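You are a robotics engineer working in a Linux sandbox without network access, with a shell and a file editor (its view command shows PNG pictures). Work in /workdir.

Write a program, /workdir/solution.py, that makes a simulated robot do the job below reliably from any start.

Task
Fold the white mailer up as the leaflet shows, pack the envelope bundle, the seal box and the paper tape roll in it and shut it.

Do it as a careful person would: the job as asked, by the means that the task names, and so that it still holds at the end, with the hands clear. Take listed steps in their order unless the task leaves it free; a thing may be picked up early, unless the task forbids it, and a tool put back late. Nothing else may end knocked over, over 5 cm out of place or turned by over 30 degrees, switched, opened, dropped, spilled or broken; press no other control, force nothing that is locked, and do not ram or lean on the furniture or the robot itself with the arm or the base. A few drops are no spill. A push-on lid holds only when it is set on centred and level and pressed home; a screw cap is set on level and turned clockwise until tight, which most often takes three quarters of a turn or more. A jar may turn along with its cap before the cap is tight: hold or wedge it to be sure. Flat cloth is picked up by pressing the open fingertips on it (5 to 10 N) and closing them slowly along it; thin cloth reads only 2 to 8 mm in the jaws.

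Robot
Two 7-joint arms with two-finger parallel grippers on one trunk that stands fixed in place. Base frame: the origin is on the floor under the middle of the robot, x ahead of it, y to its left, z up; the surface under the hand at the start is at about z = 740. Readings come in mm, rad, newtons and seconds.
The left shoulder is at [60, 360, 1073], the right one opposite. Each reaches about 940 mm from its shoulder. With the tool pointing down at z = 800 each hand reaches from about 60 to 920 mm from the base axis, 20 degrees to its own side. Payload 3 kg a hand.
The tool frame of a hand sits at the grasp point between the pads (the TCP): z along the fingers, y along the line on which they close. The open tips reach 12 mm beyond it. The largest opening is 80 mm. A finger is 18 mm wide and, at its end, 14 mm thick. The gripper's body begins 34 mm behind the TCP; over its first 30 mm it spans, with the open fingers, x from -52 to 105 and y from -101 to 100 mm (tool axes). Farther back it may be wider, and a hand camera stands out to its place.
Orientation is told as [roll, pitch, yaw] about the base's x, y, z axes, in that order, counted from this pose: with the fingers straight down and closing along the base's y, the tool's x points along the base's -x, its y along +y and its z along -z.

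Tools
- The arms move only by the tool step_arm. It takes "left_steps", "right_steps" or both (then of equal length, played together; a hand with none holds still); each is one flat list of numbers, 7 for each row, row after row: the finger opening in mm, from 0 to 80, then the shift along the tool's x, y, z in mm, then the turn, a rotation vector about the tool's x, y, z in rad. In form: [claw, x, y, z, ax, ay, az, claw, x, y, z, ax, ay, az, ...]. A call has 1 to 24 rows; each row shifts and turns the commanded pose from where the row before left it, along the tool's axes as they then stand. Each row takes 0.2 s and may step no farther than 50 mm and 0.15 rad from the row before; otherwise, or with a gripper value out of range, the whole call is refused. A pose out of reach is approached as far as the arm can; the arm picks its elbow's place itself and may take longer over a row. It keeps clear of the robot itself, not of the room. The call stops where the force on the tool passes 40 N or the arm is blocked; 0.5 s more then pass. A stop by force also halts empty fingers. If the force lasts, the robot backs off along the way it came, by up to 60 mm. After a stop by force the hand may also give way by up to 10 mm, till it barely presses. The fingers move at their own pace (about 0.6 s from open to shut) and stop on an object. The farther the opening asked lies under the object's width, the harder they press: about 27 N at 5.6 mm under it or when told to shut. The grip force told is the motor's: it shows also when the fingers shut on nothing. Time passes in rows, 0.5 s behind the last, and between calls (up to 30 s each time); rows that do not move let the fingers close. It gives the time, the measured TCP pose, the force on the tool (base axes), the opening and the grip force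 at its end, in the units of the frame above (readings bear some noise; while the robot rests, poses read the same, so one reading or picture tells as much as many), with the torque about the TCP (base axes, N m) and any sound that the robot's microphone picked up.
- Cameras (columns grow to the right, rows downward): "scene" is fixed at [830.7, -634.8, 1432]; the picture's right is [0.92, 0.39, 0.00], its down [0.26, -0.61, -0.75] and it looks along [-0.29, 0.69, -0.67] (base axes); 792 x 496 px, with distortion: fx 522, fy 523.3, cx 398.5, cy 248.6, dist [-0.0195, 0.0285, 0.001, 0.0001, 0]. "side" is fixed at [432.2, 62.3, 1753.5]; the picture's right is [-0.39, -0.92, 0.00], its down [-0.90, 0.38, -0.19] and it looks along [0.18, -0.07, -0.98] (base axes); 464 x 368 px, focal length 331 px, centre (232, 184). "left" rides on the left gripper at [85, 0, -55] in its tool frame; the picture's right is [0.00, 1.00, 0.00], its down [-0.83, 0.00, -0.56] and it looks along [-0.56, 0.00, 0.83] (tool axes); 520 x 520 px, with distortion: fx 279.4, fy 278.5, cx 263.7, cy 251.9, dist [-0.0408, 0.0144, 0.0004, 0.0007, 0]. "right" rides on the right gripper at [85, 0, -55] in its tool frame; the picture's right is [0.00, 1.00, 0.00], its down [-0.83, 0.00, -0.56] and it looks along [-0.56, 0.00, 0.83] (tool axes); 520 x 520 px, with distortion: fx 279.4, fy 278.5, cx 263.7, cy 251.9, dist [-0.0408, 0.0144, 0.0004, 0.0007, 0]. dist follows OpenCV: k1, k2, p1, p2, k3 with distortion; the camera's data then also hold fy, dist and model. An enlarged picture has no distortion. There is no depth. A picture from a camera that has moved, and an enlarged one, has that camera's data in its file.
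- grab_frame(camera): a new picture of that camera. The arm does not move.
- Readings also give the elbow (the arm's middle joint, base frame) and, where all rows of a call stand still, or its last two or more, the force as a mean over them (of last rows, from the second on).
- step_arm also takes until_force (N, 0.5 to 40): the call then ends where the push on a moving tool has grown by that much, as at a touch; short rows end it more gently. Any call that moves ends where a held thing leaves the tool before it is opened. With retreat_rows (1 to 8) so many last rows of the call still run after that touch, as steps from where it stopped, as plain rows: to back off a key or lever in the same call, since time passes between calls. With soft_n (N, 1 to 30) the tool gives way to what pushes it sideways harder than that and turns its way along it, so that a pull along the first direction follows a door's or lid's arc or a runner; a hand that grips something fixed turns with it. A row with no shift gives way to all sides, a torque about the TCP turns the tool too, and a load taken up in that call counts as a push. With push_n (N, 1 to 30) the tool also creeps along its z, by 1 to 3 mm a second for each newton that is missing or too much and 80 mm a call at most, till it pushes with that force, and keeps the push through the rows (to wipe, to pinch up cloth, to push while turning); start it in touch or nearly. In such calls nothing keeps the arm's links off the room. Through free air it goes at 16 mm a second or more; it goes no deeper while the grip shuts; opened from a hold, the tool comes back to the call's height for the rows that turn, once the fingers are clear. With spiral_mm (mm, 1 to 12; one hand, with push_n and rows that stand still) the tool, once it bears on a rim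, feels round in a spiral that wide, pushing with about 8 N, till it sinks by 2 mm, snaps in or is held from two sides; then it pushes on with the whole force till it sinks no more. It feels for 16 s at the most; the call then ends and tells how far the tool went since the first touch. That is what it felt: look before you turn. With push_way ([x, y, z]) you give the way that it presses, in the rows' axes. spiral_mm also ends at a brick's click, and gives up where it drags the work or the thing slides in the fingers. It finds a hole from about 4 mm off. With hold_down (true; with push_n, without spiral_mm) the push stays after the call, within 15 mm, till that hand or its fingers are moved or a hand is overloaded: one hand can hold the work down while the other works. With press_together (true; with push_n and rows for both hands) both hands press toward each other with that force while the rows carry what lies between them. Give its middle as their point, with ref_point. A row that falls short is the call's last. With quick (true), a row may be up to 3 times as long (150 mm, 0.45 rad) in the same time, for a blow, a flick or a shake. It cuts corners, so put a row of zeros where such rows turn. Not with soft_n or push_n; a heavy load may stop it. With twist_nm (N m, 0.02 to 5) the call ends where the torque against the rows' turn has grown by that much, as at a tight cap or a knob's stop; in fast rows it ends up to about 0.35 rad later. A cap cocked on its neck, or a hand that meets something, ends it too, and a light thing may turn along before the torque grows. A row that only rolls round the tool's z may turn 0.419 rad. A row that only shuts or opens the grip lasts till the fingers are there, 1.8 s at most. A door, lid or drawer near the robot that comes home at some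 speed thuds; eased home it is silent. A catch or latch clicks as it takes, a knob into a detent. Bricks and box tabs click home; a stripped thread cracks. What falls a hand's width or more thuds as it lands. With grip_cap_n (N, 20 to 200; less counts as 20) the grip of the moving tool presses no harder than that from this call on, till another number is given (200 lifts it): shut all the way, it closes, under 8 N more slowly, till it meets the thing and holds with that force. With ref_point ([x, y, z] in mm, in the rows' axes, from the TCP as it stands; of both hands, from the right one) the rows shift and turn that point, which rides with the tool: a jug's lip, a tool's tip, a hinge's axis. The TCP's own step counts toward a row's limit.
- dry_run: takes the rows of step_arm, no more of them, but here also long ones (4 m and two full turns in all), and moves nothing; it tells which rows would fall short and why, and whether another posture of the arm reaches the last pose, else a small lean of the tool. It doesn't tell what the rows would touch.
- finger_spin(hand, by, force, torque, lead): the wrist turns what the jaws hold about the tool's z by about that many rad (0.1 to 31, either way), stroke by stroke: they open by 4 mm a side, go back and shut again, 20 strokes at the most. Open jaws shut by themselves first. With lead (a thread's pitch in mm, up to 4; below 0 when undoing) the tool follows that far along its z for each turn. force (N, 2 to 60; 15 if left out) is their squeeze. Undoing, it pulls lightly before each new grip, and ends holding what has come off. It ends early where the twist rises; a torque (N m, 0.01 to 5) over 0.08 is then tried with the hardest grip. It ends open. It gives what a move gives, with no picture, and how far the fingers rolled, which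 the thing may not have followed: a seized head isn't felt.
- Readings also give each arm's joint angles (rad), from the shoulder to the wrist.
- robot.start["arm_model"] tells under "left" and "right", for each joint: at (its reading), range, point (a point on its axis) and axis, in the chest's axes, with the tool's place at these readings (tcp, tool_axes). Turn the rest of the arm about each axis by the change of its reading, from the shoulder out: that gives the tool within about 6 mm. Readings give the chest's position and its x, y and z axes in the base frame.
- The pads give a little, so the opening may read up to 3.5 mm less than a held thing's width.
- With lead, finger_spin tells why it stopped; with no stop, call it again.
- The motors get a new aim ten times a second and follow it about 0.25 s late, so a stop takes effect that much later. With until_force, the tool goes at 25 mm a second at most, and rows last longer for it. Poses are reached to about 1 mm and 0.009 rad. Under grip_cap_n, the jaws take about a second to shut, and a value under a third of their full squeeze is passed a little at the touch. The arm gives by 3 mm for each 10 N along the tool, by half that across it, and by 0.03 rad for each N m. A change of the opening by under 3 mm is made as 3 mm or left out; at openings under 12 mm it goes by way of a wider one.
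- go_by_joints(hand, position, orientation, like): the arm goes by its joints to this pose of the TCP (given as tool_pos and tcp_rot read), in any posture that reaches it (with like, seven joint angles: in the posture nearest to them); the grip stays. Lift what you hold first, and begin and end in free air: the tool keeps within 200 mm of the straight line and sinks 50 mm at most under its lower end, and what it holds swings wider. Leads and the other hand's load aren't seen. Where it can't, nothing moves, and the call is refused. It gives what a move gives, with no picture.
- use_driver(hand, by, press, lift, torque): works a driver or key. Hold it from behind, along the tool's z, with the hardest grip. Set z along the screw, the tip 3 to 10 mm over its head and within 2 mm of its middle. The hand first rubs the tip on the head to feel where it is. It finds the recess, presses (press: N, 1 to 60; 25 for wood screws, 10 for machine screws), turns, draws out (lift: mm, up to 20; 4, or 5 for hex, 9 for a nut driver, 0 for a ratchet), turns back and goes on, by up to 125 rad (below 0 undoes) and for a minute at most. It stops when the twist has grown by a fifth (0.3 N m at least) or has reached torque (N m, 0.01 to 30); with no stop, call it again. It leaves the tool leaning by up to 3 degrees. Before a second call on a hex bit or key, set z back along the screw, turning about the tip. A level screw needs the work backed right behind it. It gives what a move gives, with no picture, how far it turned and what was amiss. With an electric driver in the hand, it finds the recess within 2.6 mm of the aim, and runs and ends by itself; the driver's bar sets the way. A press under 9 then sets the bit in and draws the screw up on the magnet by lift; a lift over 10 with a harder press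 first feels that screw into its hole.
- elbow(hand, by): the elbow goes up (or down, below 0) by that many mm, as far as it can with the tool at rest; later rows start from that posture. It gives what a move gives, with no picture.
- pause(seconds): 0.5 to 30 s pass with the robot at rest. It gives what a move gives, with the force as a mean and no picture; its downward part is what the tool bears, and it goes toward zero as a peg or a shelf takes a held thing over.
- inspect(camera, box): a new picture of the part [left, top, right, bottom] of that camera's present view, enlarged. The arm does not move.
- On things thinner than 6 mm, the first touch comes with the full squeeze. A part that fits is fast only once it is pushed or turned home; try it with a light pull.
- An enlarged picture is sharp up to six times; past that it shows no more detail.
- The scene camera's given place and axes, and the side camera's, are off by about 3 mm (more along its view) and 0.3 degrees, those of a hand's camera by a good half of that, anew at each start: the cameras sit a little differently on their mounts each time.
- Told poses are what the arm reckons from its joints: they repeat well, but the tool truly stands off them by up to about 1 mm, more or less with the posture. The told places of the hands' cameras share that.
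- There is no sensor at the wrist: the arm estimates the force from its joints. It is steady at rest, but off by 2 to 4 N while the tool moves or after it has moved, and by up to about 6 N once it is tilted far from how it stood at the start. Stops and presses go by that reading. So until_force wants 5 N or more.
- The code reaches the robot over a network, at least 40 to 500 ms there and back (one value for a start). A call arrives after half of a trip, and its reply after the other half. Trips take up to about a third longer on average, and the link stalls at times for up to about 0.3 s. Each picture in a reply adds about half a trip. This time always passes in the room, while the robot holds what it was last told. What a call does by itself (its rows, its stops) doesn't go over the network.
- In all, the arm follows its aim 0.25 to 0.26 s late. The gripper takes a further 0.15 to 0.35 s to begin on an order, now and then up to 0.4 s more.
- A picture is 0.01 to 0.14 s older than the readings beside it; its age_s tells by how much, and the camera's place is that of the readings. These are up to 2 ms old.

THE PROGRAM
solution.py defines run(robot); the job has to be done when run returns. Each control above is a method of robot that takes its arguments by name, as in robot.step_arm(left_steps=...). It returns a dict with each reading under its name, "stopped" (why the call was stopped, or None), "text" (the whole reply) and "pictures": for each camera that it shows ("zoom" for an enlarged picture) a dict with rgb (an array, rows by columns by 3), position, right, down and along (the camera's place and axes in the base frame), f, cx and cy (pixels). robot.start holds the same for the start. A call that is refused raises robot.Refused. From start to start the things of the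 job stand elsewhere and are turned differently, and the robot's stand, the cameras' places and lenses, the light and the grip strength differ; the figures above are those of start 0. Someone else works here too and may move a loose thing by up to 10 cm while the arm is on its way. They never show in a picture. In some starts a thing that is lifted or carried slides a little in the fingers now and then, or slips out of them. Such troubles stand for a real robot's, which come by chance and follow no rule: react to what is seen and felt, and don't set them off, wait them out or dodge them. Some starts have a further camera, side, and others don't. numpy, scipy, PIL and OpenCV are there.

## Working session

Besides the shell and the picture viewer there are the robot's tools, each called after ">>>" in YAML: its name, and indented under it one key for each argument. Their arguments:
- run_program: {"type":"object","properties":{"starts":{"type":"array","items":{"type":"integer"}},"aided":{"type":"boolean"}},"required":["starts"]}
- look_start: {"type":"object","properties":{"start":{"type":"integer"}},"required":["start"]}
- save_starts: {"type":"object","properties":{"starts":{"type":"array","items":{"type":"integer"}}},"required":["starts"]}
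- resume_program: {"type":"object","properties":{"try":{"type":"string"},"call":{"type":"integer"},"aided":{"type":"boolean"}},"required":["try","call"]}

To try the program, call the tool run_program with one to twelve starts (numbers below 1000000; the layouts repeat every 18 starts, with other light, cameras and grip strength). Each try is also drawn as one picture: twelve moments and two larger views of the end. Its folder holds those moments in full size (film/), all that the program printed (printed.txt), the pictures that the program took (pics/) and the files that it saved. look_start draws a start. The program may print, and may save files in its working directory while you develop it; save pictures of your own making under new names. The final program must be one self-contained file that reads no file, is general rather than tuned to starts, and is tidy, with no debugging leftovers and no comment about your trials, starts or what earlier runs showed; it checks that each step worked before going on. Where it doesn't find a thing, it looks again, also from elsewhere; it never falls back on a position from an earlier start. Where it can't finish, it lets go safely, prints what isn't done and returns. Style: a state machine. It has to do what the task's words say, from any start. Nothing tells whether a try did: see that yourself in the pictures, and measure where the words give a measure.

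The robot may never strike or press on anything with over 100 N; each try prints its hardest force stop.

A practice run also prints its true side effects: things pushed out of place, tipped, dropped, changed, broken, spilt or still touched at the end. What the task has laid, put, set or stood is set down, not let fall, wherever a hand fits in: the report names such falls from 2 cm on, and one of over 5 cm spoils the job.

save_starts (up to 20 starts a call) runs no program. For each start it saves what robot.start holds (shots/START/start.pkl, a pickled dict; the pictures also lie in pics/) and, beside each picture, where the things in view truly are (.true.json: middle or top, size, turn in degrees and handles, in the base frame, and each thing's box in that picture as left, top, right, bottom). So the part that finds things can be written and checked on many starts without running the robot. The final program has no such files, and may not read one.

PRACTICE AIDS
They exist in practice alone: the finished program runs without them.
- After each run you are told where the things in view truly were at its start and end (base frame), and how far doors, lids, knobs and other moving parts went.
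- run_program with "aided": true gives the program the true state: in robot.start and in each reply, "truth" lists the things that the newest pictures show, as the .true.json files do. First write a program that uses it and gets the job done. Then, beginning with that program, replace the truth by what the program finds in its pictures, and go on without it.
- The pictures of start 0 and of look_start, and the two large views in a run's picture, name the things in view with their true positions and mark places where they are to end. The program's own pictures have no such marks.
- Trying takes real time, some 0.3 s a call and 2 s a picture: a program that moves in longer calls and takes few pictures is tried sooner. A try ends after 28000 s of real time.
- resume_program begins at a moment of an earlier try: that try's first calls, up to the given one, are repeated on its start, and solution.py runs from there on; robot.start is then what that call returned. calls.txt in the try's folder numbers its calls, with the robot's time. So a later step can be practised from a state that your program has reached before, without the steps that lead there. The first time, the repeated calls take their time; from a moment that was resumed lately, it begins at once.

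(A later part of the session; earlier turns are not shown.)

>>> run_program:
  starts: [140,132,134,135,137,139,108,110,112,113,115,116]
  aided: true

```text
start 140: the program ran to its end; ended at 754 s after 497 calls; force stops 2, the hardest at 40 N; side effects: none; picture: runs/055_start140/film.png
truly, at the start (base frame, mm): white mailer middle [619.0, -156.0, 741.0], turned -110.0 degrees; envelope bundle middle [560.0, 47.0, 748.0], turned 102.0 degrees; white mailer inside top [623.0, -157.0, 743.0], turned -110.0 degrees; seal box middle [794.0, 44.0, 748.0], turned -154.0 degrees; paper tape roll middle [671.0, -363.0, 748.0], turned 177.0 degrees; white mailer right inner wall middle [557.0, -329.0, 741.0], turned to -0.0 degrees (shut 90.0, open 0.0); white mailer right wall top middle [568.0, -297.0, 741.0], turned to -0.0 degrees (shut 90.0, open 0.0); white mailer right outer wall middle [580.0, -264.0, 741.0], turned to -0.0 degrees (shut 90.0, open 0.0); white mailer right front ear middle [508.0, -225.0, 741.0], turned to -0.0 degrees (shut 90.0, open 0.0); white mailer right back ear middle [661.0, -280.0, 741.0], turned to 0.0 degrees (shut 90.0, open 0.0); white mailer left front ear middle [577.0, -32.0, 741.0], turned to -0.0 degrees (shut 90.0, open 0.0); white mailer front wall middle [542.0, -128.0, 741.0], turned to 0.0 degrees (shut 90.0, open 0.0); white mailer back wall middle [698.0, -184.0, 741.0], turned to -0.0 degrees (shut 90.0, open 0.0); white mailer right lid wing middle [742.0, -301.0, 741.0], turned to 0.0 degrees (shut 90.0, open 0.0); gusset envelope left flap middle [650.0, -530.0, 741.0], turned to -0.0 degrees (shut 90.0, open 0.0); white mailer left wall top middle [670.0, -15.0, 741.0], turned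 to -0.0 degrees (shut 90.0, open 0.0)
truly, at the end (base frame, mm): white mailer middle [603.0, -128.0, 742.0], turned -95.0 degrees; envelope bundle middle [538.0, 149.0, 748.0], turned 60.0 degrees; white mailer inside top [607.0, -128.0, 743.0], turned -95.0 degrees; seal box middle [771.0, 113.0, 748.0], turned -120.0 degrees; paper tape roll middle [675.0, -414.0, 748.0], turned 177.0 degrees; gusset envelope bottom flap middle [533.0, -650.0, 741.0], turned to 0.0 degrees (shut 90.0, open 0.0); white mailer left front ear middle [530.0, -19.0, 742.0], turned to 0.0 degrees (shut 90.0, open 0.0); gusset envelope bottom gusset middle [581.0, -650.0, 741.0], turned to 0.0 degrees (shut 90.0, open 0.0); white mailer left inner wall middle [618.0, 56.0, 742.0], turned to -0.0 degrees (shut 90.0, open 0.0); gusset envelope left flap middle [650.0, -530.0, 741.0], turned to -0.0 degrees (shut 90.0, open 0.0); gusset envelope left gusset middle [650.0, -560.0, 741.0], turned to -0.0 degrees (shut 90.0, open 0.0); white mailer left wall top middle [616.0, 22.0, 742.0], turned to 0.1 degrees (shut 90.0, open 0.0); white mailer left outer wall middle [613.0, -13.0, 742.0], turned to -0.0 degrees (shut 90.0, open 0.0); gusset envelope middle [650.0, -650.0, 741.0], turned -90.0 degrees; white mailer right inner wall middle [588.0, -311.0, 742.0], turned to 0.0 degrees (shut 90.0, open 0.0); white mailer right wall top middle [591.0, -277.0, 742.0], turned to 0.1 degrees (shut 90.0, open 0.0)
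truly, parts that move: white mailer right inner wall turns from 90 (shut) to 0 (open) degrees: -0 at the start, -0 to -0 on the way, 0 at the end; white mailer right wall top turns from 90 (shut) to 0 (open) degrees: -0 at the start, -0 to 0.2 on the way, 0.1 at the end; white mailer right outer wall turns from 90 (shut) to 0 (open) degrees: -0 at the start, -0 to -0 on the way, -0 at the end; white mailer right front ear turns from 90 (shut) to 0 (open) degrees: -0 at the start, -0 to -0 on the way, -0 at the end; white mailer right back ear turns from 90 (shut) to 0 (open) degrees: 0 at the start, 0 to 0 on the way, 0 at the end; white mailer left front ear turns from 90 (shut) to 0 (open) degrees: -0 at the start, -0 to -0 on the way, 0 at the end; white mailer front wall turns from 90 (shut) to 0 (open) degrees: 0 at the start, 0 to 0.1 on the way, 0 at the end; white mailer back wall turns from 90 (shut) to 0 (open) degrees: -0 at the start, -0 to -0 on the way, -0 at the end
While laying the blank straight: a hand is blocked.
While laying the blank straight: the mailer is not to be seen.
While laying the blank straight: the mailer is not to be seen.
While laying the blank straight: the mailer is not to be seen.
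While laying the blank straight: the mailer is not to be seen.
While laying the blank straight: the mailer is not to be seen.
While laying the blank straight: the mailer is not to be seen.
While laying the blank straight: the mailer is not to be seen.
While laying the blank straight: the mailer is not to be seen.
While laying the blank straight: the mailer is not to be seen.
While laying the blank straight: the mailer is not to be seen.
While laying the blank straight: the mailer is not to be seen.
While laying the blank straight: the mailer is not to be seen.
While laying the blank straight: the mailer is not to be seen.
While laying the blank straight: the mailer is not to be seen.
Given up on getting over a trouble. Not done: laying the blank straight, measuring the blank, lifting the lid, lifting the front wall, raising the back wall, raising the front wall, turning the mailer, folding the ears in, lifting the sides, locking the sides, packing the three things, folding the wings, folding the tuck, shutting the lid.

start 132: the program ran to its end; ended at 1120 s after 578 calls; force stops 0; side effects: none; picture: runs/055_start132/film.png
truly, at the start (base frame, mm): white mailer middle [650.0, -115.0, 741.0], turned -36.0 degrees; envelope bundle middle [696.0, 249.0, 748.0], turned 21.0 degrees; white mailer inside top [653.0, -112.0, 743.0], turned -36.0 degrees; seal box middle [488.0, 214.0, 748.0], turned 63.0 degrees; paper tape roll middle [545.0, -273.0, 748.0], turned -51.0 degrees; white mailer left front ear middle [520.0, -121.0, 741.0], turned to -0.0 degrees (shut 90.0, open 0.0); white mailer front wall middle [602.0, -182.0, 741.0], turned to 0.0 degrees (shut 90.0, open 0.0); white mailer left lid wing middle [670.0, 73.0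, 741.0], turned to 0.0 degrees (shut 90.0, open 0.0); white mailer left outer wall middle [557.0, -48.0, 741.0], turned to -0.0 degrees (shut 90.0, open 0.0); white mailer right front ear middle [686.0, -242.0, 741.0], turned to -0.0 degrees (shut 90.0, open 0.0); white mailer left wall top middle [529.0, -27.0, 741.0], turned to -0.0 degrees (shut 90.0, open 0.0); white mailer left inner wall middle [502.0, -8.0, 741.0], turned to -0.0 degrees (shut 90.0, open 0.0); gusset envelope left flap middle [600.0, -380.0, 741.0], turned to -0.0 degrees (shut 90.0, open 0.0); white mailer left back ear middle [615.0, 11.0, 741.0], turned to 0.0 degrees (shut 90.0, open 0.0); white mailer tuck flap middle [792.0, 81.0, 741.0], turned to -0.0 degrees (shut 90.0, open 0.0); white mailer right outer wall middle [744.0, -183.0, 741.0], turned to -0.0 degrees (shut 90.0, open 0.0)
truly, at the end (base frame, mm): white mailer middle [540.0, -97.0, 741.0], turned -93.0 degrees; white mailer inside top [544.0, -97.0, 743.0], turned -93.0 degrees; seal box middle [536.0, -98.0, 768.0], turned 88.0 degrees; paper tape roll middle [535.0, -95.0, 784.0], turned -108.0 degrees; gusset envelope bottom flap middle [483.0, -500.0, 741.0], turned to 0.0 degrees (shut 90.0, open 0.0); gusset envelope bottom gusset middle [531.0, -500.0, 741.0], turned to 0.0 degrees (shut 90.0, open 0.0); gusset envelope left gusset middle [600.0, -410.0, 741.0], turned to -0.0 degrees (shut 90.0, open 0.0); gusset envelope left flap middle [600.0, -380.0, 741.0], turned to -0.0 degrees (shut 90.0, open 0.0); gusset envelope middle [600.0, -500.0, 741.0], turned -90.0 degrees; white mailer right wall top middle [536.0, -177.0, 805.0], turned to 89.3 degrees (shut 90.0, open 0.0); white mailer left wall top middle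 [544.0, -16.0, 805.0], turned to 87.5 degrees (shut 90.0, open 0.0); white mailer right front ear middle [507.0, -175.0, 772.0], turned to 89.4 degrees (shut 90.0, open 0.0); gusset envelope right gusset middle [600.0, -590.0, 741.0], turned to -0.0 degrees (shut 90.0, open 0.0); white mailer left front ear middle [515.0, -15.0, 772.0], turned to 89.4 degrees (shut 90.0, open 0.0); white mailer right outer wall middle [536.0, -180.0, 773.0], turned to 89.6 degrees (shut 90.0, open 0.0); white mailer right lid wing middle [536.0, -165.0, 784.0], turned to 97.3 degrees (shut 90.0, open 0.0)
truly, parts that move: white mailer left front ear turns from 90 (shut) to 0 (open) degrees: -0 at the start, -16.2 to 153.1 on the way, 89.4 at the end; white mailer front wall turns from 90 (shut) to 0 (open) degrees: 0 at the start, 0 to 143.8 on the way, 89.5 at the end; white mailer left lid wing turns from 90 (shut) to 0 (open) degrees: 0 at the start, -0.5 to 167.9 on the way, 96.7 at the end; white mailer left outer wall turns from 90 (shut) to 0 (open) degrees: -0 at the start, -0.3 to 90.4 on the way, 89.6 at the end; white mailer right front ear turns from 90 (shut) to 0 (open) degrees: -0 at the start, -16.2 to 153.3 on the way, 89.4 at the end; white mailer left wall top turns from 90 (shut) to 0 (open) degrees: -0 at the start, -0.5 to 89 on the way, 87.5 at the end; white mailer left inner wall turns from 90 (shut) to 0 (open) degrees: -0 at the start, -1.6 to 110.5 on the way, 91.9 at the end; gusset envelope left flap turns from 90 (shut) to 0 (open) degrees: -0 at the start, -0 to -0 on the way, -0 at the end
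While packing the three things: the jaws do not hold the thing.
The mailer is folded, packed and shut.

start 134: the program ran to its end; ended at 848 s after 325 calls; force stops 2, the hardest at 43 N; side effects: none; picture: runs/055_start134/film.png
truly, at the start (base frame, mm): white mailer middle [547.0, -49.0, 741.0], turned -105.0 degrees; envelope bundle middle [545.0, 236.0, 748.0], turned 132.0 degrees; white mailer inside top [551.0, -50.0, 743.0], turned -105.0 degrees; seal box middle [717.0, 168.0, 748.0], turned -147.0 degrees; paper tape roll middle [730.0, -341.0, 748.0], turned 72.0 degrees; white mailer left inner wall middle [595.0, 128.0, 741.0], turned to -0.0 degrees (shut 90.0, open 0.0); white mailer left wall top middle [587.0, 96.0, 741.0], turned to -0.0 degrees (shut 90.0, open 0.0); white mailer left outer wall middle [577.0, 62.0, 741.0], turned to -0.0 degrees (shut 90.0, open 0.0); white mailer right inner wall middle [499.0, -226.0, 741.0], turned to -0.0 degrees (shut 90.0, open 0.0); white mailer right wall top middle [508.0, -194.0, 741.0], turned to -0.0 degrees (shut 90.0, open 0.0); white mailer left back ear middle [653.0, 29.0, 741.0], turned to 0.0 degrees (shut 90.0, open 0.0); white mailer right outer wall middle [517.0, -160.0, 741.0], turned to -0.0 degrees (shut 90.0, open 0.0); white mailer left front ear middle [495.0, 71.0, 741.0], turned to -0.0 degrees (shut 90.0, open 0.0); white mailer right front ear middle [442.0, -126.0, 741.0], turned to -0.0 degrees (shut 90.0, open 0.0); white mailer right back ear middle [599.0, -169.0, 741.0], turned to 0.0 degrees (shut 90.0, open 0.0); white mailer left lid wing middle [731.0, 0.0, 741.0], turned to 0.0 degrees (shut 90.0, open 0.0)
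truly, at the end (base frame, mm): white mailer middle [552.0, -134.0, 742.0], turned -88.0 degrees; envelope bundle middle [545.0, 236.0, 748.0], turned 132.0 degrees; white mailer inside top [556.0, -134.0, 743.0], turned -88.0 degrees; seal box middle [717.0, 168.0, 748.0], turned -147.0 degrees; paper tape roll middle [730.0, -341.0, 748.0], turned 72.0 degrees; gusset envelope left flap middle [550.0, -480.0, 741.0], turned to -0.0 degrees (shut 90.0, open 0.0); gusset envelope left gusset middle [550.0, -510.0, 741.0], turned to -0.0 degrees (shut 90.0, open 0.0); gusset envelope bottom flap middle [433.0, -600.0, 741.0], turned to 0.0 degrees (shut 90.0, open 0.0); gusset envelope bottom gusset middle [481.0, -600.0, 741.0], turned to 0.0 degrees (shut 90.0, open 0.0); white mailer left lid wing middle [595.0, -38.0, 854.0], turned to -0.1 degrees (shut 90.0, open 0.0); white mailer right lid wing middle [602.0, -228.0, 854.0], turned to 0.0 degrees (shut 90.0, open 0.0); gusset envelope middle [550.0, -600.0, 741.0], turned -90.0 degrees; white mailer right inner wall middle [559.0, -318.0, 742.0], turned to -0.0 degrees (shut 90.0, open 0.0); white mailer right front ear middle [502.0, -239.0, 771.0], turned to -5.8 degrees (shut 90.0, open 0.0); white mailer left wall top middle [549.0, -54.0, 804.0], turned to 95.0 degrees (shut 90.0, open 0.0); white mailer right wall top middle [558.0, -284.0, 742.0], turned to -0.0 degrees (shut 90.0, open 0.0)
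truly, parts that move: white mailer left inner wall turns from 90 (shut) to 0 (open) degrees: -0 at the start, -58 to 109.5 on the way, 85 at the end; white mailer left wall top turns from 90 (shut) to 0 (open) degrees: -0 at the start, -0.7 to 162.6 on the way, 95 at the end; white mailer left outer wall turns from 90 (shut) to 0 (open) degrees: -0 at the start, -1 to 90.4 on the way, 89.6 at the end; white mailer right inner wall turns from 90 (shut) to 0 (open) degrees: -0 at the start, -0 to -0 on the way, -0 at the end; white mailer right wall top turns from 90 (shut) to 0 (open) degrees: -0 at the start, -0.1 to 0.1 on the way, -0 at the end; white mailer left back ear turns from 90 (shut) to 0 (open) degrees: 0 at the start, -44 to 149.3 on the way, 89.4 at the end; white mailer right outer wall turns from 90 (shut) to 0 (open) degrees: -0 at the start, -0 to 0.6 on the way, 0.1 at the end; white mailer left front ear turns from 90 (shut) to 0 (open) degrees: -0 at the start, -17.5 to 156.8 on the way, 89.4 at the end
Given up on locking the left side. Not done: locking the sides, packing the three things, folding the wings, folding the tuck, shutting the lid.

start 135: the program ran to its end; ended at 1247 s after 583 calls; force stops 0; side effects: none; picture: runs/055_start135/film.png
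truly, at the start (base frame, mm): white mailer middle [576.0, 91.0, 741.0], turned -176.0 degrees; envelope bundle middle [497.0, 275.0, 748.0], turned 44.0 degrees; white mailer inside top [576.0, 87.0, 743.0], turned -176.0 degrees; seal box middle [700.0, 275.0, 748.0], turned 158.0 degrees; paper tape roll middle [504.0, -310.0, 748.0], turned 15.0 degrees; white mailer tuck flap middle [595.0, -150.0, 741.0], turned to -0.0 degrees (shut 90.0, open 0.0); white mailer lid middle [589.0, -73.0, 741.0], turned to -0.0 degrees (shut 90.0, open 0.0); white mailer right lid wing middle [494.0, -80.0, 741.0], turned to 0.0 degrees (shut 90.0, open 0.0); white mailer back wall middle [582.0, 8.0, 741.0], turned to -0.0 degrees (shut 90.0, open 0.0); white mailer left lid wing middle [684.0, -65.0, 741.0], turned to 0.0 degrees (shut 90.0, open 0.0); white mailer right back ear middle [480.0, 2.0, 741.0], turned to 0.0 degrees (shut 90.0, open 0.0); white mailer front wall middle [569.0, 173.0, 741.0], turned to 0.0 degrees (shut 90.0, open 0.0); white mailer left back ear middle [685.0, 18.0, 741.0], turned to 0.0 degrees (shut 90.0, open 0.0); white mailer right front ear middle [467.0, 164.0, 741.0], turned to -0.0 degrees (shut 90.0, open 0.0); white mailer left front ear middle [672.0, 180.0, 741.0], turned to -0.0 degrees (shut 90.0, open 0.0); white mailer right outer wall middle [461.0, 82.0, 741.0], turned to -0.0 degrees (shut 90.0, open 0.0)
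truly, at the end (base frame, mm): white mailer middle [547.0, -71.0, 741.0], turned -88.0 degrees; envelope bundle middle [553.0, -72.0, 751.0], turned 92.0 degrees; white mailer inside top [551.0, -71.0, 743.0], turned -88.0 degrees; seal box middle [543.0, -73.0, 768.0], turned -178.0 degrees; gusset envelope bottom flap middle [483.0, -500.0, 741.0], turned to 0.0 degrees (shut 90.0, open 0.0); gusset envelope bottom gusset middle [531.0, -500.0, 741.0], turned to 0.0 degrees (shut 90.0, open 0.0); gusset envelope left gusset middle [599.0, -410.0, 741.0], turned to -0.0 degrees (shut 90.0, open 0.0); gusset envelope left flap middle [599.0, -381.0, 741.0], turned to -0.0 degrees (shut 90.0, open 0.0); gusset envelope middle [599.0, -500.0, 741.0], turned -90.0 degrees; white mailer left wall top middle [544.0, 9.0, 805.0], turned to 88.3 degrees (shut 90.0, open 0.0); white mailer right wall top middle [550.0, -152.0, 805.0], turned to 87.9 degrees (shut 90.0, open 0.0); white mailer right front ear middle [521.0, -153.0, 772.0], turned to 89.4 degrees (shut 90.0, open 0.0); white mailer left front ear middle [515.0, 7.0, 772.0], turned to 89.4 degrees (shut 90.0, open 0.0); white mailer left outer wall middle [544.0, 12.0, 773.0], turned to 89.6 degrees (shut 90.0, open 0.0); white mailer right outer wall middle [550.0, -155.0, 773.0], turned to 89.6 degrees (shut 90.0, open 0.0); white mailer left inner wall middle [544.0, 5.0, 774.0], turned to 91.0 degrees (shut 90.0, open 0.0)
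truly, parts that move: white mailer tuck flap turns from 90 (shut) to 0 (open) degrees: -0 at the start, -0.6 to 115.2 on the way, 88.1 at the end; white mailer lid turns from 90 (shut) to 0 (open) degrees: -0 at the start, -42.5 to 91.5 on the way, 91.5 at the end; white mailer right lid wing turns from 90 (shut) to 0 (open) degrees: 0 at the start, -1 to 169 on the way, 97.7 at the end; white mailer back wall turns from 90 (shut) to 0 (open) degrees: -0 at the start, -0 to 152.7 on the way, 91.1 at the end; white mailer left lid wing turns from 90 (shut) to 0 (open) degrees: 0 at the start, -1.5 to 171.5 on the way, 101.6 at the end; white mailer right back ear turns from 90 (shut) to 0 (open) degrees: 0 at the start, -46 to 149.7 on the way, 89.4 at the end; white mailer front wall turns from 90 (shut) to 0 (open) degrees: 0 at the start, 0 to 143.3 on the way, 89.3 at the end; white mailer left back ear turns from 90 (shut) to 0 (open) degrees: 0 at the start, -46 to 153.8 on the way, 89.5 at the end
While packing the three things: the jaws do not hold the thing.
The mailer is folded, packed and shut.

start 137: the program ran to its end; ended at 1152 s after 558 calls; force stops 0; side effects: none; picture: runs/055_start137/film.png
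truly, at the start (base frame, mm): white mailer middle [563.0, -6.0, 741.0], turned -137.0 degrees; envelope bundle middle [427.0, 168.0, 748.0], turned -48.0 degrees; white mailer inside top [566.0, -9.0, 743.0], turned -137.0 degrees; seal box middle [759.0, 187.0, 748.0], turned 75.0 degrees; paper tape roll middle [399.0, -229.0, 748.0], turned 165.0 degrees; white mailer right back ear middle [545.0, -136.0, 741.0], turned to 0.0 degrees (shut 90.0, open 0.0); white mailer right lid wing middle [607.0, -191.0, 741.0], turned to 0.0 degrees (shut 90.0, open 0.0); white mailer left front ear middle [582.0, 124.0, 741.0], turned to -0.0 degrees (shut 90.0, open 0.0); white mailer right wall top middle [455.0, -109.0, 741.0], turned to -0.0 degrees (shut 90.0, open 0.0); white mailer right inner wall middle [430.0, -133.0, 741.0], turned to -0.0 degrees (shut 90.0, open 0.0); white mailer right outer wall middle [480.0, -85.0, 741.0], turned to -0.0 degrees (shut 90.0, open 0.0); white mailer back wall middle [621.0, -66.0, 741.0], turned to -0.0 degrees (shut 90.0, open 0.0); white mailer left inner wall middle [697.0, 120.0, 741.0], turned to -0.0 degrees (shut 90.0, open 0.0); white mailer lid middle [676.0, -125.0, 741.0], turned to -0.0 degrees (shut 90.0, open 0.0); white mailer left wall top middle [672.0, 97.0, 741.0], turned to -0.0 degrees (shut 90.0, open 0.0); white mailer left outer wall middle [647.0, 73.0, 741.0], turned to -0.0 degrees (shut 90.0, open 0.0)
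truly, at the end (base frame, mm): white mailer middle [542.0, -33.0, 741.0], turned -91.0 degrees; envelope bundle middle [548.0, -33.0, 751.0], turned -91.0 degrees; white mailer inside top [546.0, -33.0, 743.0], turned -91.0 degrees; seal box middle [537.0, -33.0, 768.0], turned 179.0 degrees; paper tape roll middle [537.0, -32.0, 784.0], turned 134.0 degrees; gusset envelope left flap middle [550.0, -430.0, 741.0], turned to -0.0 degrees (shut 90.0, open 0.0); gusset envelope left gusset middle [550.0, -460.0, 741.0], turned to -0.0 degrees (shut 90.0, open 0.0); gusset envelope bottom flap middle [433.0, -550.0, 741.0], turned to 0.0 degrees (shut 90.0, open 0.0); gusset envelope bottom gusset middle [481.0, -550.0, 741.0], turned to 0.0 degrees (shut 90.0, open 0.0); white mailer right wall top middle [541.0, -113.0, 805.0], turned to 88.0 degrees (shut 90.0, open 0.0); white mailer left wall top middle [543.0, 47.0, 805.0], turned to 89.7 degrees (shut 90.0, open 0.0); gusset envelope middle [550.0, -550.0, 741.0], turned -90.0 degrees; white mailer right front ear middle [512.0, -113.0, 772.0], turned to 89.4 degrees (shut 90.0, open 0.0); white mailer left front ear middle [514.0, 48.0, 772.0], turned to 89.4 degrees (shut 90.0, open 0.0); white mailer right outer wall middle [541.0, -116.0, 773.0], turned to 89.6 degrees (shut 90.0, open 0.0); white mailer left outer wall middle [543.0, 51.0, 773.0], turned to 89.6 degrees (shut 90.0, open 0.0)
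truly, parts that move: white mailer right back ear turns from 90 (shut) to 0 (open) degrees: 0 at the start, -43.6 to 149.5 on the way, 89.5 at the end; white mailer right lid wing turns from 90 (shut) to 0 (open) degrees: 0 at the start, -0.9 to 169.5 on the way, 97.5 at the end; white mailer left front ear turns from 90 (shut) to 0 (open) degrees: -0 at the start, -11.9 to 153.4 on the way, 89.4 at the end; white mailer right wall top turns from 90 (shut) to 0 (open) degrees: -0 at the start, -0.7 to 89.8 on the way, 88 at the end; white mailer right inner wall turns from 90 (shut) to 0 (open) degrees: -0 at the start, -1.6 to 109.8 on the way, 91.3 at the end; white mailer right outer wall turns from 90 (shut) to 0 (open) degrees: -0 at the start, -0.7 to 90.4 on the way, 89.6 at the end; white mailer back wall turns from 90 (shut) to 0 (open) degrees: -0 at the start, -0 to 152.1 on the way, 91.1 at the end; white mailer left inner wall turns from 90 (shut) to 0 (open) degrees: -0 at the start, -1.6 to 108.6 on the way, 89.6 at the end
While packing the three things: the jaws do not hold the thing.
The mailer is folded, packed and shut.

start 139: the program ran to its end; ended at 1066 s after 532 calls; force stops 0; side effects: none; picture: runs/055_start139/film.png
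truly, at the start (base frame, mm): white mailer middle [549.0, -2.0, 741.0], turned -176.0 degrees; envelope bundle middle [413.0, 169.0, 748.0], turned -172.0 degrees; white mailer inside top [549.0, -6.0, 743.0], turned -176.0 degrees; seal box middle [583.0, 182.0, 748.0], turned -23.0 degrees; paper tape roll middle [428.0, -396.0, 748.0], turned 153.0 degrees; white mailer tuck flap middle [564.0, -244.0, 741.0], turned to -0.0 degrees (shut 90.0, open 0.0); white mailer right lid wing middle [465.0, -172.0, 741.0], turned to 0.0 degrees (shut 90.0, open 0.0); white mailer lid middle [559.0, -166.0, 741.0], turned to -0.0 degrees (shut 90.0, open 0.0); white mailer front wall middle [543.0, 80.0, 741.0], turned to 0.0 degrees (shut 90.0, open 0.0); white mailer back wall middle [554.0, -85.0, 741.0], turned to -0.0 degrees (shut 90.0, open 0.0); white mailer right back ear middle [452.0, -90.0, 741.0], turned to 0.0 degrees (shut 90.0, open 0.0); white mailer left lid wing middle [654.0, -160.0, 741.0], turned to 0.0 degrees (shut 90.0, open 0.0); white mailer right front ear middle [441.0, 73.0, 741.0], turned to -0.0 degrees (shut 90.0, open 0.0); white mailer left front ear middle [646.0, 86.0, 741.0], turned to -0.0 degrees (shut 90.0, open 0.0); white mailer left back ear middle [656.0, -77.0, 741.0], turned to 0.0 degrees (shut 90.0, open 0.0); white mailer right outer wall middle [434.0, -10.0, 741.0], turned to -0.0 degrees (shut 90.0, open 0.0)
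truly, at the end (base frame, mm): white mailer middle [541.0, -101.0, 741.0], turned -95.0 degrees; envelope bundle middle [545.0, -104.0, 751.0], turned -93.0 degrees; white mailer inside top [545.0, -102.0, 743.0], turned -95.0 degrees; seal box middle [533.0, -104.0, 768.0], turned -3.0 degrees; paper tape roll middle [535.0, -99.0, 784.0], turned 86.0 degrees; gusset envelope left flap middle [550.0, -480.0, 741.0], turned to -0.0 degrees (shut 90.0, open 0.0); gusset envelope left gusset middle [550.0, -510.0, 741.0], turned to -0.0 degrees (shut 90.0, open 0.0); gusset envelope bottom flap middle [433.0, -600.0, 741.0], turned to 0.0 degrees (shut 90.0, open 0.0); gusset envelope bottom gusset middle [481.0, -600.0, 741.0], turned to 0.0 degrees (shut 90.0, open 0.0); white mailer right wall top middle [534.0, -181.0, 805.0], turned to 85.6 degrees (shut 90.0, open 0.0); gusset envelope middle [550.0, -600.0, 741.0], turned -90.0 degrees; white mailer left wall top middle [549.0, -21.0, 805.0], turned to 89.5 degrees (shut 90.0, open 0.0); white mailer left front ear middle [520.0, -19.0, 772.0], turned to 89.4 degrees (shut 90.0, open 0.0); white mailer right front ear middle [505.0, -178.0, 772.0], turned to 89.4 degrees (shut 90.0, open 0.0); white mailer right outer wall middle [534.0, -184.0, 773.0], turned to 89.6 degrees (shut 90.0, open 0.0); white mailer right lid wing middle [534.0, -169.0, 784.0], turned to 98.9 degrees (shut 90.0, open 0.0)
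truly, parts that move: white mailer tuck flap turns from 90 (shut) to 0 (open) degrees: -0 at the start, -0.2 to 115.5 on the way, 93.2 at the end; white mailer right lid wing turns from 90 (shut) to 0 (open) degrees: 0 at the start, -0.3 to 171.5 on the way, 98.9 at the end; white mailer lid turns from 90 (shut) to 0 (open) degrees: -0 at the start, -42.5 to 86.3 on the way, 86.3 at the end; white mailer front wall turns from 90 (shut) to 0 (open) degrees: 0 at the start, 0 to 143.6 on the way, 89.3 at the end; white mailer back wall turns from 90 (shut) to 0 (open) degrees: -0 at the start, -0 to 151.6 on the way, 91.1 at the end; white mailer right back ear turns from 90 (shut) to 0 (open) degrees: 0 at the start, -41.9 to 149.1 on the way, 89.5 at the end; white mailer left lid wing turns from 90 (shut) to 0 (open) degrees: 0 at the start, 0 to 172 on the way, 97.5 at the end; white mailer right front ear turns from 90 (shut) to 0 (open) degrees: -0 at the start, -14.8 to 155.5 on the way, 89.4 at the end
While packing the three things: the jaws do not hold the thing.
The mailer is folded, packed and shut.

start 108: the program ran to its end; ended at 1331 s after 684 calls; force stops 2, the hardest at 40 N; side effects: none; picture: runs/055_start108/film.png
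truly, at the start (base frame, mm): white mailer middle [577.0, 17.0, 742.0], turned -116.0 degrees; envelope bundle middle [601.0, 285.0, 748.0], turned -61.0 degrees; white mailer inside top [580.0, 15.0, 743.0], turned -116.0 degrees; seal box middle [457.0, 253.0, 748.0], turned 26.0 degrees; paper tape roll middle [612.0, -287.0, 748.0], turned 27.0 degrees; white mailer right inner wall middle [497.0, -148.0, 742.0], turned to -0.0 degrees (shut 90.0, open 0.0); white mailer right wall top middle [512.0, -118.0, 742.0], turned to -0.0 degrees (shut 90.0, open 0.0); white mailer right outer wall middle [527.0, -86.0, 742.0], turned to -0.0 degrees (shut 90.0, open 0.0); white mailer left front ear middle [548.0, 145.0, 742.0], turned to -0.0 degrees (shut 90.0, open 0.0); white mailer right back ear middle [606.0, -111.0, 741.0], turned to 0.0 degrees (shut 90.0, open 0.0); white mailer left inner wall middle [657.0, 183.0, 741.0], turned to -0.0 degrees (shut 90.0, open 0.0); white mailer left wall top middle [642.0, 152.0, 741.0], turned to -0.0 degrees (shut 90.0, open 0.0); white mailer left outer wall middle [627.0, 121.0, 742.0], turned to -0.0 degrees (shut 90.0, open 0.0); white mailer right front ear middle [459.0, -40.0, 742.0], turned to 0.0 degrees (shut 90.0, open 0.0); white mailer right lid wing middle [683.0, -140.0, 741.0], turned to 0.0 degrees (shut 90.0, open 0.0); white mailer front wall middle [502.0, 53.0, 742.0], turned to 0.0 degrees (shut 90.0, open 0.0)
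truly, at the end (base frame, mm): white mailer middle [544.0, -46.0, 741.0], turned -92.0 degrees; envelope bundle middle [549.0, -45.0, 751.0], turned -90.0 degrees; white mailer inside top [548.0, -46.0, 743.0], turned -92.0 degrees; seal box middle [539.0, -46.0, 768.0], turned -92.0 degrees; paper tape roll middle [541.0, -46.0, 784.0], turned -16.0 degrees; gusset envelope bottom flap middle [483.0, -500.0, 741.0], turned to 0.0 degrees (shut 90.0, open 0.0); gusset envelope bottom gusset middle [531.0, -500.0, 741.0], turned to 0.0 degrees (shut 90.0, open 0.0); gusset envelope left flap middle [600.0, -380.0, 741.0], turned to -0.0 degrees (shut 90.0, open 0.0); gusset envelope left gusset middle [600.0, -410.0, 741.0], turned to -0.0 degrees (shut 90.0, open 0.0); gusset envelope middle [600.0, -500.0, 741.0], turned -90.0 degrees; white mailer right wall top middle [542.0, -126.0, 805.0], turned to 87.3 degrees (shut 90.0, open 0.0); white mailer left wall top middle [547.0, 35.0, 805.0], turned to 89.5 degrees (shut 90.0, open 0.0); white mailer left front ear middle [517.0, 35.0, 772.0], turned to 89.4 degrees (shut 90.0, open 0.0); white mailer right outer wall middle [542.0, -129.0, 773.0], turned to 89.6 degrees (shut 90.0, open 0.0); white mailer left outer wall middle [547.0, 38.0, 773.0], turned to 89.6 degrees (shut 90.0, open 0.0); white mailer right inner wall middle [542.0, -122.0, 774.0], turned to 92.1 degrees (shut 90.0, open 0.0)
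truly, parts that move: white mailer right inner wall turns from 90 (shut) to 0 (open) degrees: -0 at the start, -0.7 to 108.5 on the way, 92.1 at the end; white mailer right wall top turns from 90 (shut) to 0 (open) degrees: -0 at the start, -0.5 to 89.7 on the way, 87.3 at the end; white mailer right outer wall turns from 90 (shut) to 0 (open) degrees: -0 at the start, -0.1 to 90.4 on the way, 89.6 at the end; white mailer left front ear turns from 90 (shut) to 0 (open) degrees: -0 at the start, -14.5 to 154.3 on the way, 89.4 at the end; white mailer right back ear turns from 90 (shut) to 0 (open) degrees: 0 at the start, -44.3 to 149.1 on the way, 89.5 at the end; white mailer left inner wall turns from 90 (shut) to 0 (open) degrees: -0 at the start, -0.7 to 108.1 on the way, 89.9 at the end; white mailer left wall top turns from 90 (shut) to 0 (open) degrees: -0 at the start, -0 to 90.9 on the way, 89.5 at the end; white mailer left outer wall turns from 90 (shut) to 0 (open) degrees: -0 at the start, -0 to 90.4 on the way, 89.6 at the end
While making room: the jaws do not hold the thing.
While packing the three things: the jaws do not hold the thing.
While packing the three things: the jaws do not hold the thing.
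The mailer is folded, packed and shut.

start 110: the program ran to its end; ended at 1251 s after 576 calls; force stops 2, the hardest at 40 N; side effects: none; picture: runs/055_start110/film.png
truly, at the start (base frame, mm): white mailer middle [558.0, -100.0, 741.0], turned -93.0 degrees; envelope bundle middle [657.0, 190.0, 748.0], turned -80.0 degrees; white mailer inside top [562.0, -101.0, 743.0], turned -93.0 degrees; seal box middle [758.0, 138.0, 748.0], turned 129.0 degrees; paper tape roll middle [695.0, -286.0, 748.0], turned 103.0 degrees; white mailer right inner wall middle [547.0, -284.0, 741.0], turned to -0.0 degrees (shut 90.0, open 0.0); white mailer right wall top middle [549.0, -250.0, 741.0], turned to -0.0 degrees (shut 90.0, open 0.0); white mailer right outer wall middle [551.0, -215.0, 741.0], turned to -0.0 degrees (shut 90.0, open 0.0); white mailer left inner wall middle [569.0, 83.0, 741.0], turned to -0.0 degrees (shut 90.0, open 0.0); white mailer right back ear middle [634.0, -208.0, 741.0], turned to 0.0 degrees (shut 90.0, open 0.0); gusset envelope left flap middle [650.0, -480.0, 741.0], turned to -0.0 degrees (shut 90.0, open 0.0); white mailer right front ear middle [471.0, -198.0, 741.0], turned to -0.0 degrees (shut 90.0, open 0.0); gusset envelope left gusset middle [650.0, -510.0, 741.0], turned to -0.0 degrees (shut 90.0, open 0.0); white mailer left wall top middle [567.0, 49.0, 741.0], turned to -0.0 degrees (shut 90.0, open 0.0); white mailer right lid wing middle [717.0, -205.0, 741.0], turned to 0.0 degrees (shut 90.0, open 0.0); white mailer left outer wall middle [565.0, 14.0, 741.0], turned to -0.0 degrees (shut 90.0, open 0.0)
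truly, at the end (base frame, mm): white mailer middle [544.0, -170.0, 741.0], turned -88.0 degrees; envelope bundle middle [550.0, -172.0, 751.0], turned -88.0 degrees; white mailer inside top [548.0, -170.0, 743.0], turned -88.0 degrees; seal box middle [539.0, -172.0, 768.0], turned -177.0 degrees; paper tape roll middle [539.0, -170.0, 784.0], turned 76.0 degrees; gusset envelope bottom flap middle [533.0, -600.0, 741.0], turned to 0.0 degrees (shut 90.0, open 0.0); gusset envelope bottom gusset middle [581.0, -600.0, 741.0], turned to 0.0 degrees (shut 90.0, open 0.0); white mailer left wall top middle [541.0, -90.0, 805.0], turned to 87.2 degrees (shut 90.0, open 0.0); white mailer right wall top middle [547.0, -250.0, 805.0], turned to 88.7 degrees (shut 90.0, open 0.0); gusset envelope left gusset middle [650.0, -510.0, 741.0], turned to -0.0 degrees (shut 90.0, open 0.0); gusset envelope left flap middle [650.0, -480.0, 741.0], turned to -0.0 degrees (shut 90.0, open 0.0); gusset envelope middle [650.0, -600.0, 741.0], turned -90.0 degrees; white mailer right front ear middle [518.0, -251.0, 772.0], turned to 89.4 degrees (shut 90.0, open 0.0); white mailer left front ear middle [512.0, -91.0, 772.0], turned to 89.4 degrees (shut 90.0, open 0.0); white mailer left outer wall middle [541.0, -87.0, 773.0], turned to 89.6 degrees (shut 90.0, open 0.0); white mailer right outer wall middle [547.0, -254.0, 773.0], turned to 89.6 degrees (shut 90.0, open 0.0)
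truly, parts that move: white mailer right inner wall turns from 90 (shut) to 0 (open) degrees: -0 at the start, -0.7 to 109.4 on the way, 90.7 at the end; white mailer right wall top turns from 90 (shut) to 0 (open) degrees: -0 at the start, -0 to 90.2 on the way, 88.7 at the end; white mailer right outer wall turns from 90 (shut) to 0 (open) degrees: -0 at the start, -0 to 90.4 on the way, 89.6 at the end; white mailer left inner wall turns from 90 (shut) to 0 (open) degrees: -0 at the start, -1.5 to 109.4 on the way, 92.2 at the end; white mailer right back ear turns from 90 (shut) to 0 (open) degrees: 0 at the start, -32.7 to 151.6 on the way, 89.4 at the end; gusset envelope left flap turns from 90 (shut) to 0 (open) degrees: -0 at the start, -0 to -0 on the way, -0 at the end; white mailer right front ear turns from 90 (shut) to 0 (open) degrees: -0 at the start, -13.7 to 155.2 on the way, 89.4 at the end; gusset envelope left gusset turns from 90 (shut) to 0 (open) degrees: -0 at the start, -0 to -0 on the way, -0 at the end
While packing the three things: the jaws do not hold the thing.
The mailer is folded, packed and shut.

start 112: the program ran to its end; ended at 1367 s after 577 calls; force stops 0; side effects: none; picture: runs/055_start112/film.png
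truly, at the start (base frame, mm): white mailer middle [555.0, 56.0, 741.0], turned -126.0 degrees; envelope bundle middle [474.0, 328.0, 748.0], turned -80.0 degrees; white mailer inside top [558.0, 53.0, 743.0], turned -126.0 degrees; seal box middle [692.0, 292.0, 748.0], turned -76.0 degrees; paper tape roll middle [466.0, -226.0, 748.0], turned 12.0 degrees; white mailer left front ear middle [550.0, 186.0, 741.0], turned to -0.0 degrees (shut 90.0, open 0.0); white mailer front wall middle [488.0, 104.0, 741.0], turned to 0.0 degrees (shut 90.0, open 0.0); white mailer left outer wall middle [623.0, 148.0, 741.0], turned to -0.0 degrees (shut 90.0, open 0.0); white mailer left wall top middle [643.0, 177.0, 741.0], turned to -0.0 degrees (shut 90.0, open 0.0); white mailer left inner wall middle [663.0, 204.0, 741.0], turned to -0.0 degrees (shut 90.0, open 0.0); white mailer right lid wing middle [632.0, -118.0, 741.0], turned to 0.0 degrees (shut 90.0, open 0.0); white mailer right back ear middle [561.0, -75.0, 741.0], turned to 0.0 degrees (shut 90.0, open 0.0); white mailer right front ear middle [429.0, 21.0, 741.0], turned to -0.0 degrees (shut 90.0, open 0.0); white mailer right inner wall middle [447.0, -93.0, 741.0], turned to -0.0 degrees (shut 90.0, open 0.0); white mailer right wall top middle [467.0, -66.0, 741.0], turned to -0.0 degrees (shut 90.0, open 0.0); white mailer right outer wall middle [487.0, -37.0, 741.0], turned to -0.0 degrees (shut 90.0, open 0.0)
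truly, at the end (base frame, mm): white mailer middle [544.0, 26.0, 741.0], turned -90.0 degrees; envelope bundle middle [549.0, 26.0, 751.0], turned -91.0 degrees; white mailer inside top [548.0, 26.0, 743.0], turned -90.0 degrees; seal box middle [539.0, 26.0, 768.0], turned -90.0 degrees; paper tape roll middle [539.0, 27.0, 784.0], turned -69.0 degrees; gusset envelope bottom flap middle [483.0, -450.0, 741.0], turned to 0.0 degrees (shut 90.0, open 0.0); gusset envelope left flap middle [599.0, -331.0, 741.0], turned to -0.0 degrees (shut 90.0, open 0.0); gusset envelope left gusset middle [599.0, -360.0, 741.0], turned to -0.0 degrees (shut 90.0, open 0.0); gusset envelope bottom gusset middle [531.0, -450.0, 741.0], turned to 0.0 degrees (shut 90.0, open 0.0); white mailer left wall top middle [544.0, 106.0, 805.0], turned to 88.4 degrees (shut 90.0, open 0.0); white mailer right wall top middle [543.0, -54.0, 805.0], turned to 85.3 degrees (shut 90.0, open 0.0); gusset envelope middle [599.0, -450.0, 741.0], turned -90.0 degrees; white mailer left front ear middle [515.0, 106.0, 772.0], turned to 89.4 degrees (shut 90.0, open 0.0); white mailer right front ear middle [514.0, -54.0, 772.0], turned to 89.5 degrees (shut 90.0, open 0.0); white mailer left outer wall middle [544.0, 110.0, 773.0], turned to 89.6 degrees (shut 90.0, open 0.0); white mailer right outer wall middle [543.0, -57.0, 773.0], turned to 89.6 degrees (shut 90.0, open 0.0)
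truly, parts that move: white mailer left front ear turns from 90 (shut) to 0 (open) degrees: -0 at the start, -14.1 to 155.7 on the way, 89.4 at the end; white mailer front wall turns from 90 (shut) to 0 (open) degrees: 0 at the start, 0 to 143.2 on the way, 89.3 at the end; white mailer left outer wall turns from 90 (shut) to 0 (open) degrees: -0 at the start, -0 to 90.4 on the way, 89.6 at the end; white mailer left wall top turns from 90 (shut) to 0 (open) degrees: -0 at the start, -0 to 90.8 on the way, 88.4 at the end; white mailer left inner wall turns from 90 (shut) to 0 (open) degrees: -0 at the start, -1.6 to 109.7 on the way, 91 at the end; white mailer right lid wing turns from 90 (shut) to 0 (open) degrees: 0 at the start, 0 to 171 on the way, 100.3 at the end; white mailer right back ear turns from 90 (shut) to 0 (open) degrees: 0 at the start, -39.3 to 147.9 on the way, 89.5 at the end; white mailer right front ear turns from 90 (shut) to 0 (open) degrees: -0 at the start, -14.1 to 157.2 on the way, 89.5 at the end
While packing the three things: the jaws do not hold the thing.
The mailer is folded, packed and shut.

start 113: the program ran to its end; ended at 1284 s after 601 calls; force stops 0; side effects: none; picture: runs/055_start113/film.png
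truly, at the start (base frame, mm): white mailer middle [645.0, -19.0, 741.0], turned -175.0 degrees; envelope bundle middle [509.0, 253.0, 748.0], turned 90.0 degrees; white mailer inside top [645.0, -23.0, 743.0], turned -175.0 degrees; seal box middle [735.0, 184.0, 748.0], turned -41.0 degrees; paper tape roll middle [490.0, -314.0, 748.0], turned -21.0 degrees; white mailer right lid wing middle [566.0, -192.0, 741.0], turned to 0.0 degrees (shut 90.0, open 0.0); white mailer right back ear middle [551.0, -110.0, 741.0], turned to 0.0 degrees (shut 90.0, open 0.0); white mailer lid middle [661.0, -183.0, 741.0], turned to -0.0 degrees (shut 90.0, open 0.0); white mailer tuck flap middle [668.0, -260.0, 741.0], turned to -0.0 degrees (shut 90.0, open 0.0); white mailer back wall middle [653.0, -102.0, 741.0], turned to -0.0 degrees (shut 90.0, open 0.0); white mailer right outer wall middle [531.0, -30.0, 741.0], turned to -0.0 degrees (shut 90.0, open 0.0); white mailer right front ear middle [535.0, 52.0, 741.0], turned to -0.0 degrees (shut 90.0, open 0.0); white mailer right wall top middle [496.0, -33.0, 741.0], turned to -0.0 degrees (shut 90.0, open 0.0); white mailer front wall middle [637.0, 63.0, 741.0], turned to 0.0 degrees (shut 90.0, open 0.0); white mailer right inner wall middle [462.0, -37.0, 741.0], turned to -0.0 degrees (shut 90.0, open 0.0); gusset envelope left flap middle [600.0, -380.0, 741.0], turned to -0.0 degrees (shut 90.0, open 0.0)
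truly, at the end (base frame, mm): white mailer middle [548.0, -76.0, 741.0], turned -89.0 degrees; envelope bundle middle [551.0, -77.0, 751.0], turned 90.0 degrees; seal box middle [541.0, -76.0, 768.0], turned 1.0 degrees; paper tape roll middle [546.0, -76.0, 784.0], turned -50.0 degrees; gusset envelope bottom flap middle [483.0, -500.0, 741.0], turned to 0.0 degrees (shut 90.0, open 0.0); gusset envelope bottom gusset middle [531.0, -500.0, 741.0], turned to 0.0 degrees (shut 90.0, open 0.0); gusset envelope left gusset middle [600.0, -410.0, 741.0], turned to -0.0 degrees (shut 90.0, open 0.0); gusset envelope left flap middle [600.0, -380.0, 741.0], turned to -0.0 degrees (shut 90.0, open 0.0); gusset envelope middle [600.0, -500.0, 741.0], turned -90.0 degrees; white mailer left wall top middle [546.0, 5.0, 805.0], turned to 88.9 degrees (shut 90.0, open 0.0); white mailer right wall top middle [549.0, -156.0, 805.0], turned to 84.9 degrees (shut 90.0, open 0.0); white mailer left front ear middle [517.0, 4.0, 772.0], turned to 89.4 degrees (shut 90.0, open 0.0); white mailer right front ear middle [520.0, -156.0, 772.0], turned to 89.4 degrees (shut 90.0, open 0.0); white mailer left outer wall middle [546.0, 8.0, 773.0], turned to 89.6 degrees (shut 90.0, open 0.0); white mailer left lid wing middle [545.0, -7.0, 786.0], turned to 97.7 degrees (shut 90.0, open 0.0); white mailer right outer wall middle [549.0, -159.0, 773.0], turned to 89.6 degrees (shut 90.0, open 0.0)
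truly, parts that move: white mailer right lid wing turns from 90 (shut) to 0 (open) degrees: 0 at the start, 0 to 169.2 on the way, 97.8 at the end; white mailer right back ear turns from 90 (shut) to 0 (open) degrees: 0 at the start, -38.5 to 147.5 on the way, 89.5 at the end; white mailer lid turns from 90 (shut) to 0 (open) degrees: -0 at the start, -42.6 to 83.6 on the way, 83.5 at the end; white mailer tuck flap turns from 90 (shut) to 0 (open) degrees: -0 at the start, -0 to 115.6 on the way, 95.6 at the end; white mailer back wall turns from 90 (shut) to 0 (open) degrees: -0 at the start, -0 to 150.8 on the way, 91.1 at the end; white mailer right outer wall turns from 90 (shut) to 0 (open) degrees: -0 at the start, -0.2 to 90.4 on the way, 89.6 at the end; white mailer right front ear turns from 90 (shut) to 0 (open) degrees: -0 at the start, -12.5 to 154.1 on the way, 89.4 at the end; white mailer right wall top turns from 90 (shut) to 0 (open) degrees: -0 at the start, -0.5 to 87.3 on the way, 84.9 at the end
While packing the three things: the jaws do not hold the thing.
While packing the three things: the jaws do not hold the thing.
The mailer is folded, packed and shut.

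start 115: the program ran to its end; ended at 1330 s after 650 calls; force stops 1, the hardest at 40 N; side effects: none; picture: runs/055_start115/film.png
truly, at the start (base frame, mm): white mailer middle [560.0, -76.0, 741.0], turned 43.0 degrees; envelope bundle middle [451.0, 211.0, 748.0], turned -114.0 degrees; white mailer inside top [557.0, -74.0, 743.0], turned 43.0 degrees; seal box middle [650.0, 170.0, 748.0], turned 24.0 degrees; paper tape roll middle [547.0, -310.0, 748.0], turned 22.0 degrees; white mailer right lid wing middle [518.0, 109.0, 741.0], turned to 0.0 degrees (shut 90.0, open 0.0); white mailer tuck flap middle [395.0, 101.0, 741.0], turned to -0.0 degrees (shut 90.0, open 0.0); white mailer right back ear middle [580.0, 53.0, 741.0], turned to 0.0 degrees (shut 90.0, open 0.0); white mailer lid middle [448.0, 44.0, 741.0], turned to -0.0 degrees (shut 90.0, open 0.0); white mailer back wall middle [503.0, -16.0, 741.0], turned to -0.0 degrees (shut 90.0, open 0.0); white mailer left front ear middle [540.0, -206.0, 741.0], turned to -0.0 degrees (shut 90.0, open 0.0); white mailer right wall top middle [670.0, 26.0, 741.0], turned to -0.0 degrees (shut 90.0, open 0.0); white mailer right inner wall middle [695.0, 49.0, 741.0], turned to -0.0 degrees (shut 90.0, open 0.0); white mailer right outer wall middle [644.0, 2.0, 741.0], turned to -0.0 degrees (shut 90.0, open 0.0); white mailer left wall top middle [450.0, -178.0, 741.0], turned to -0.0 degrees (shut 90.0, open 0.0); white mailer left inner wall middle [425.0, -202.0, 741.0], turned to -0.0 degrees (shut 90.0, open 0.0)
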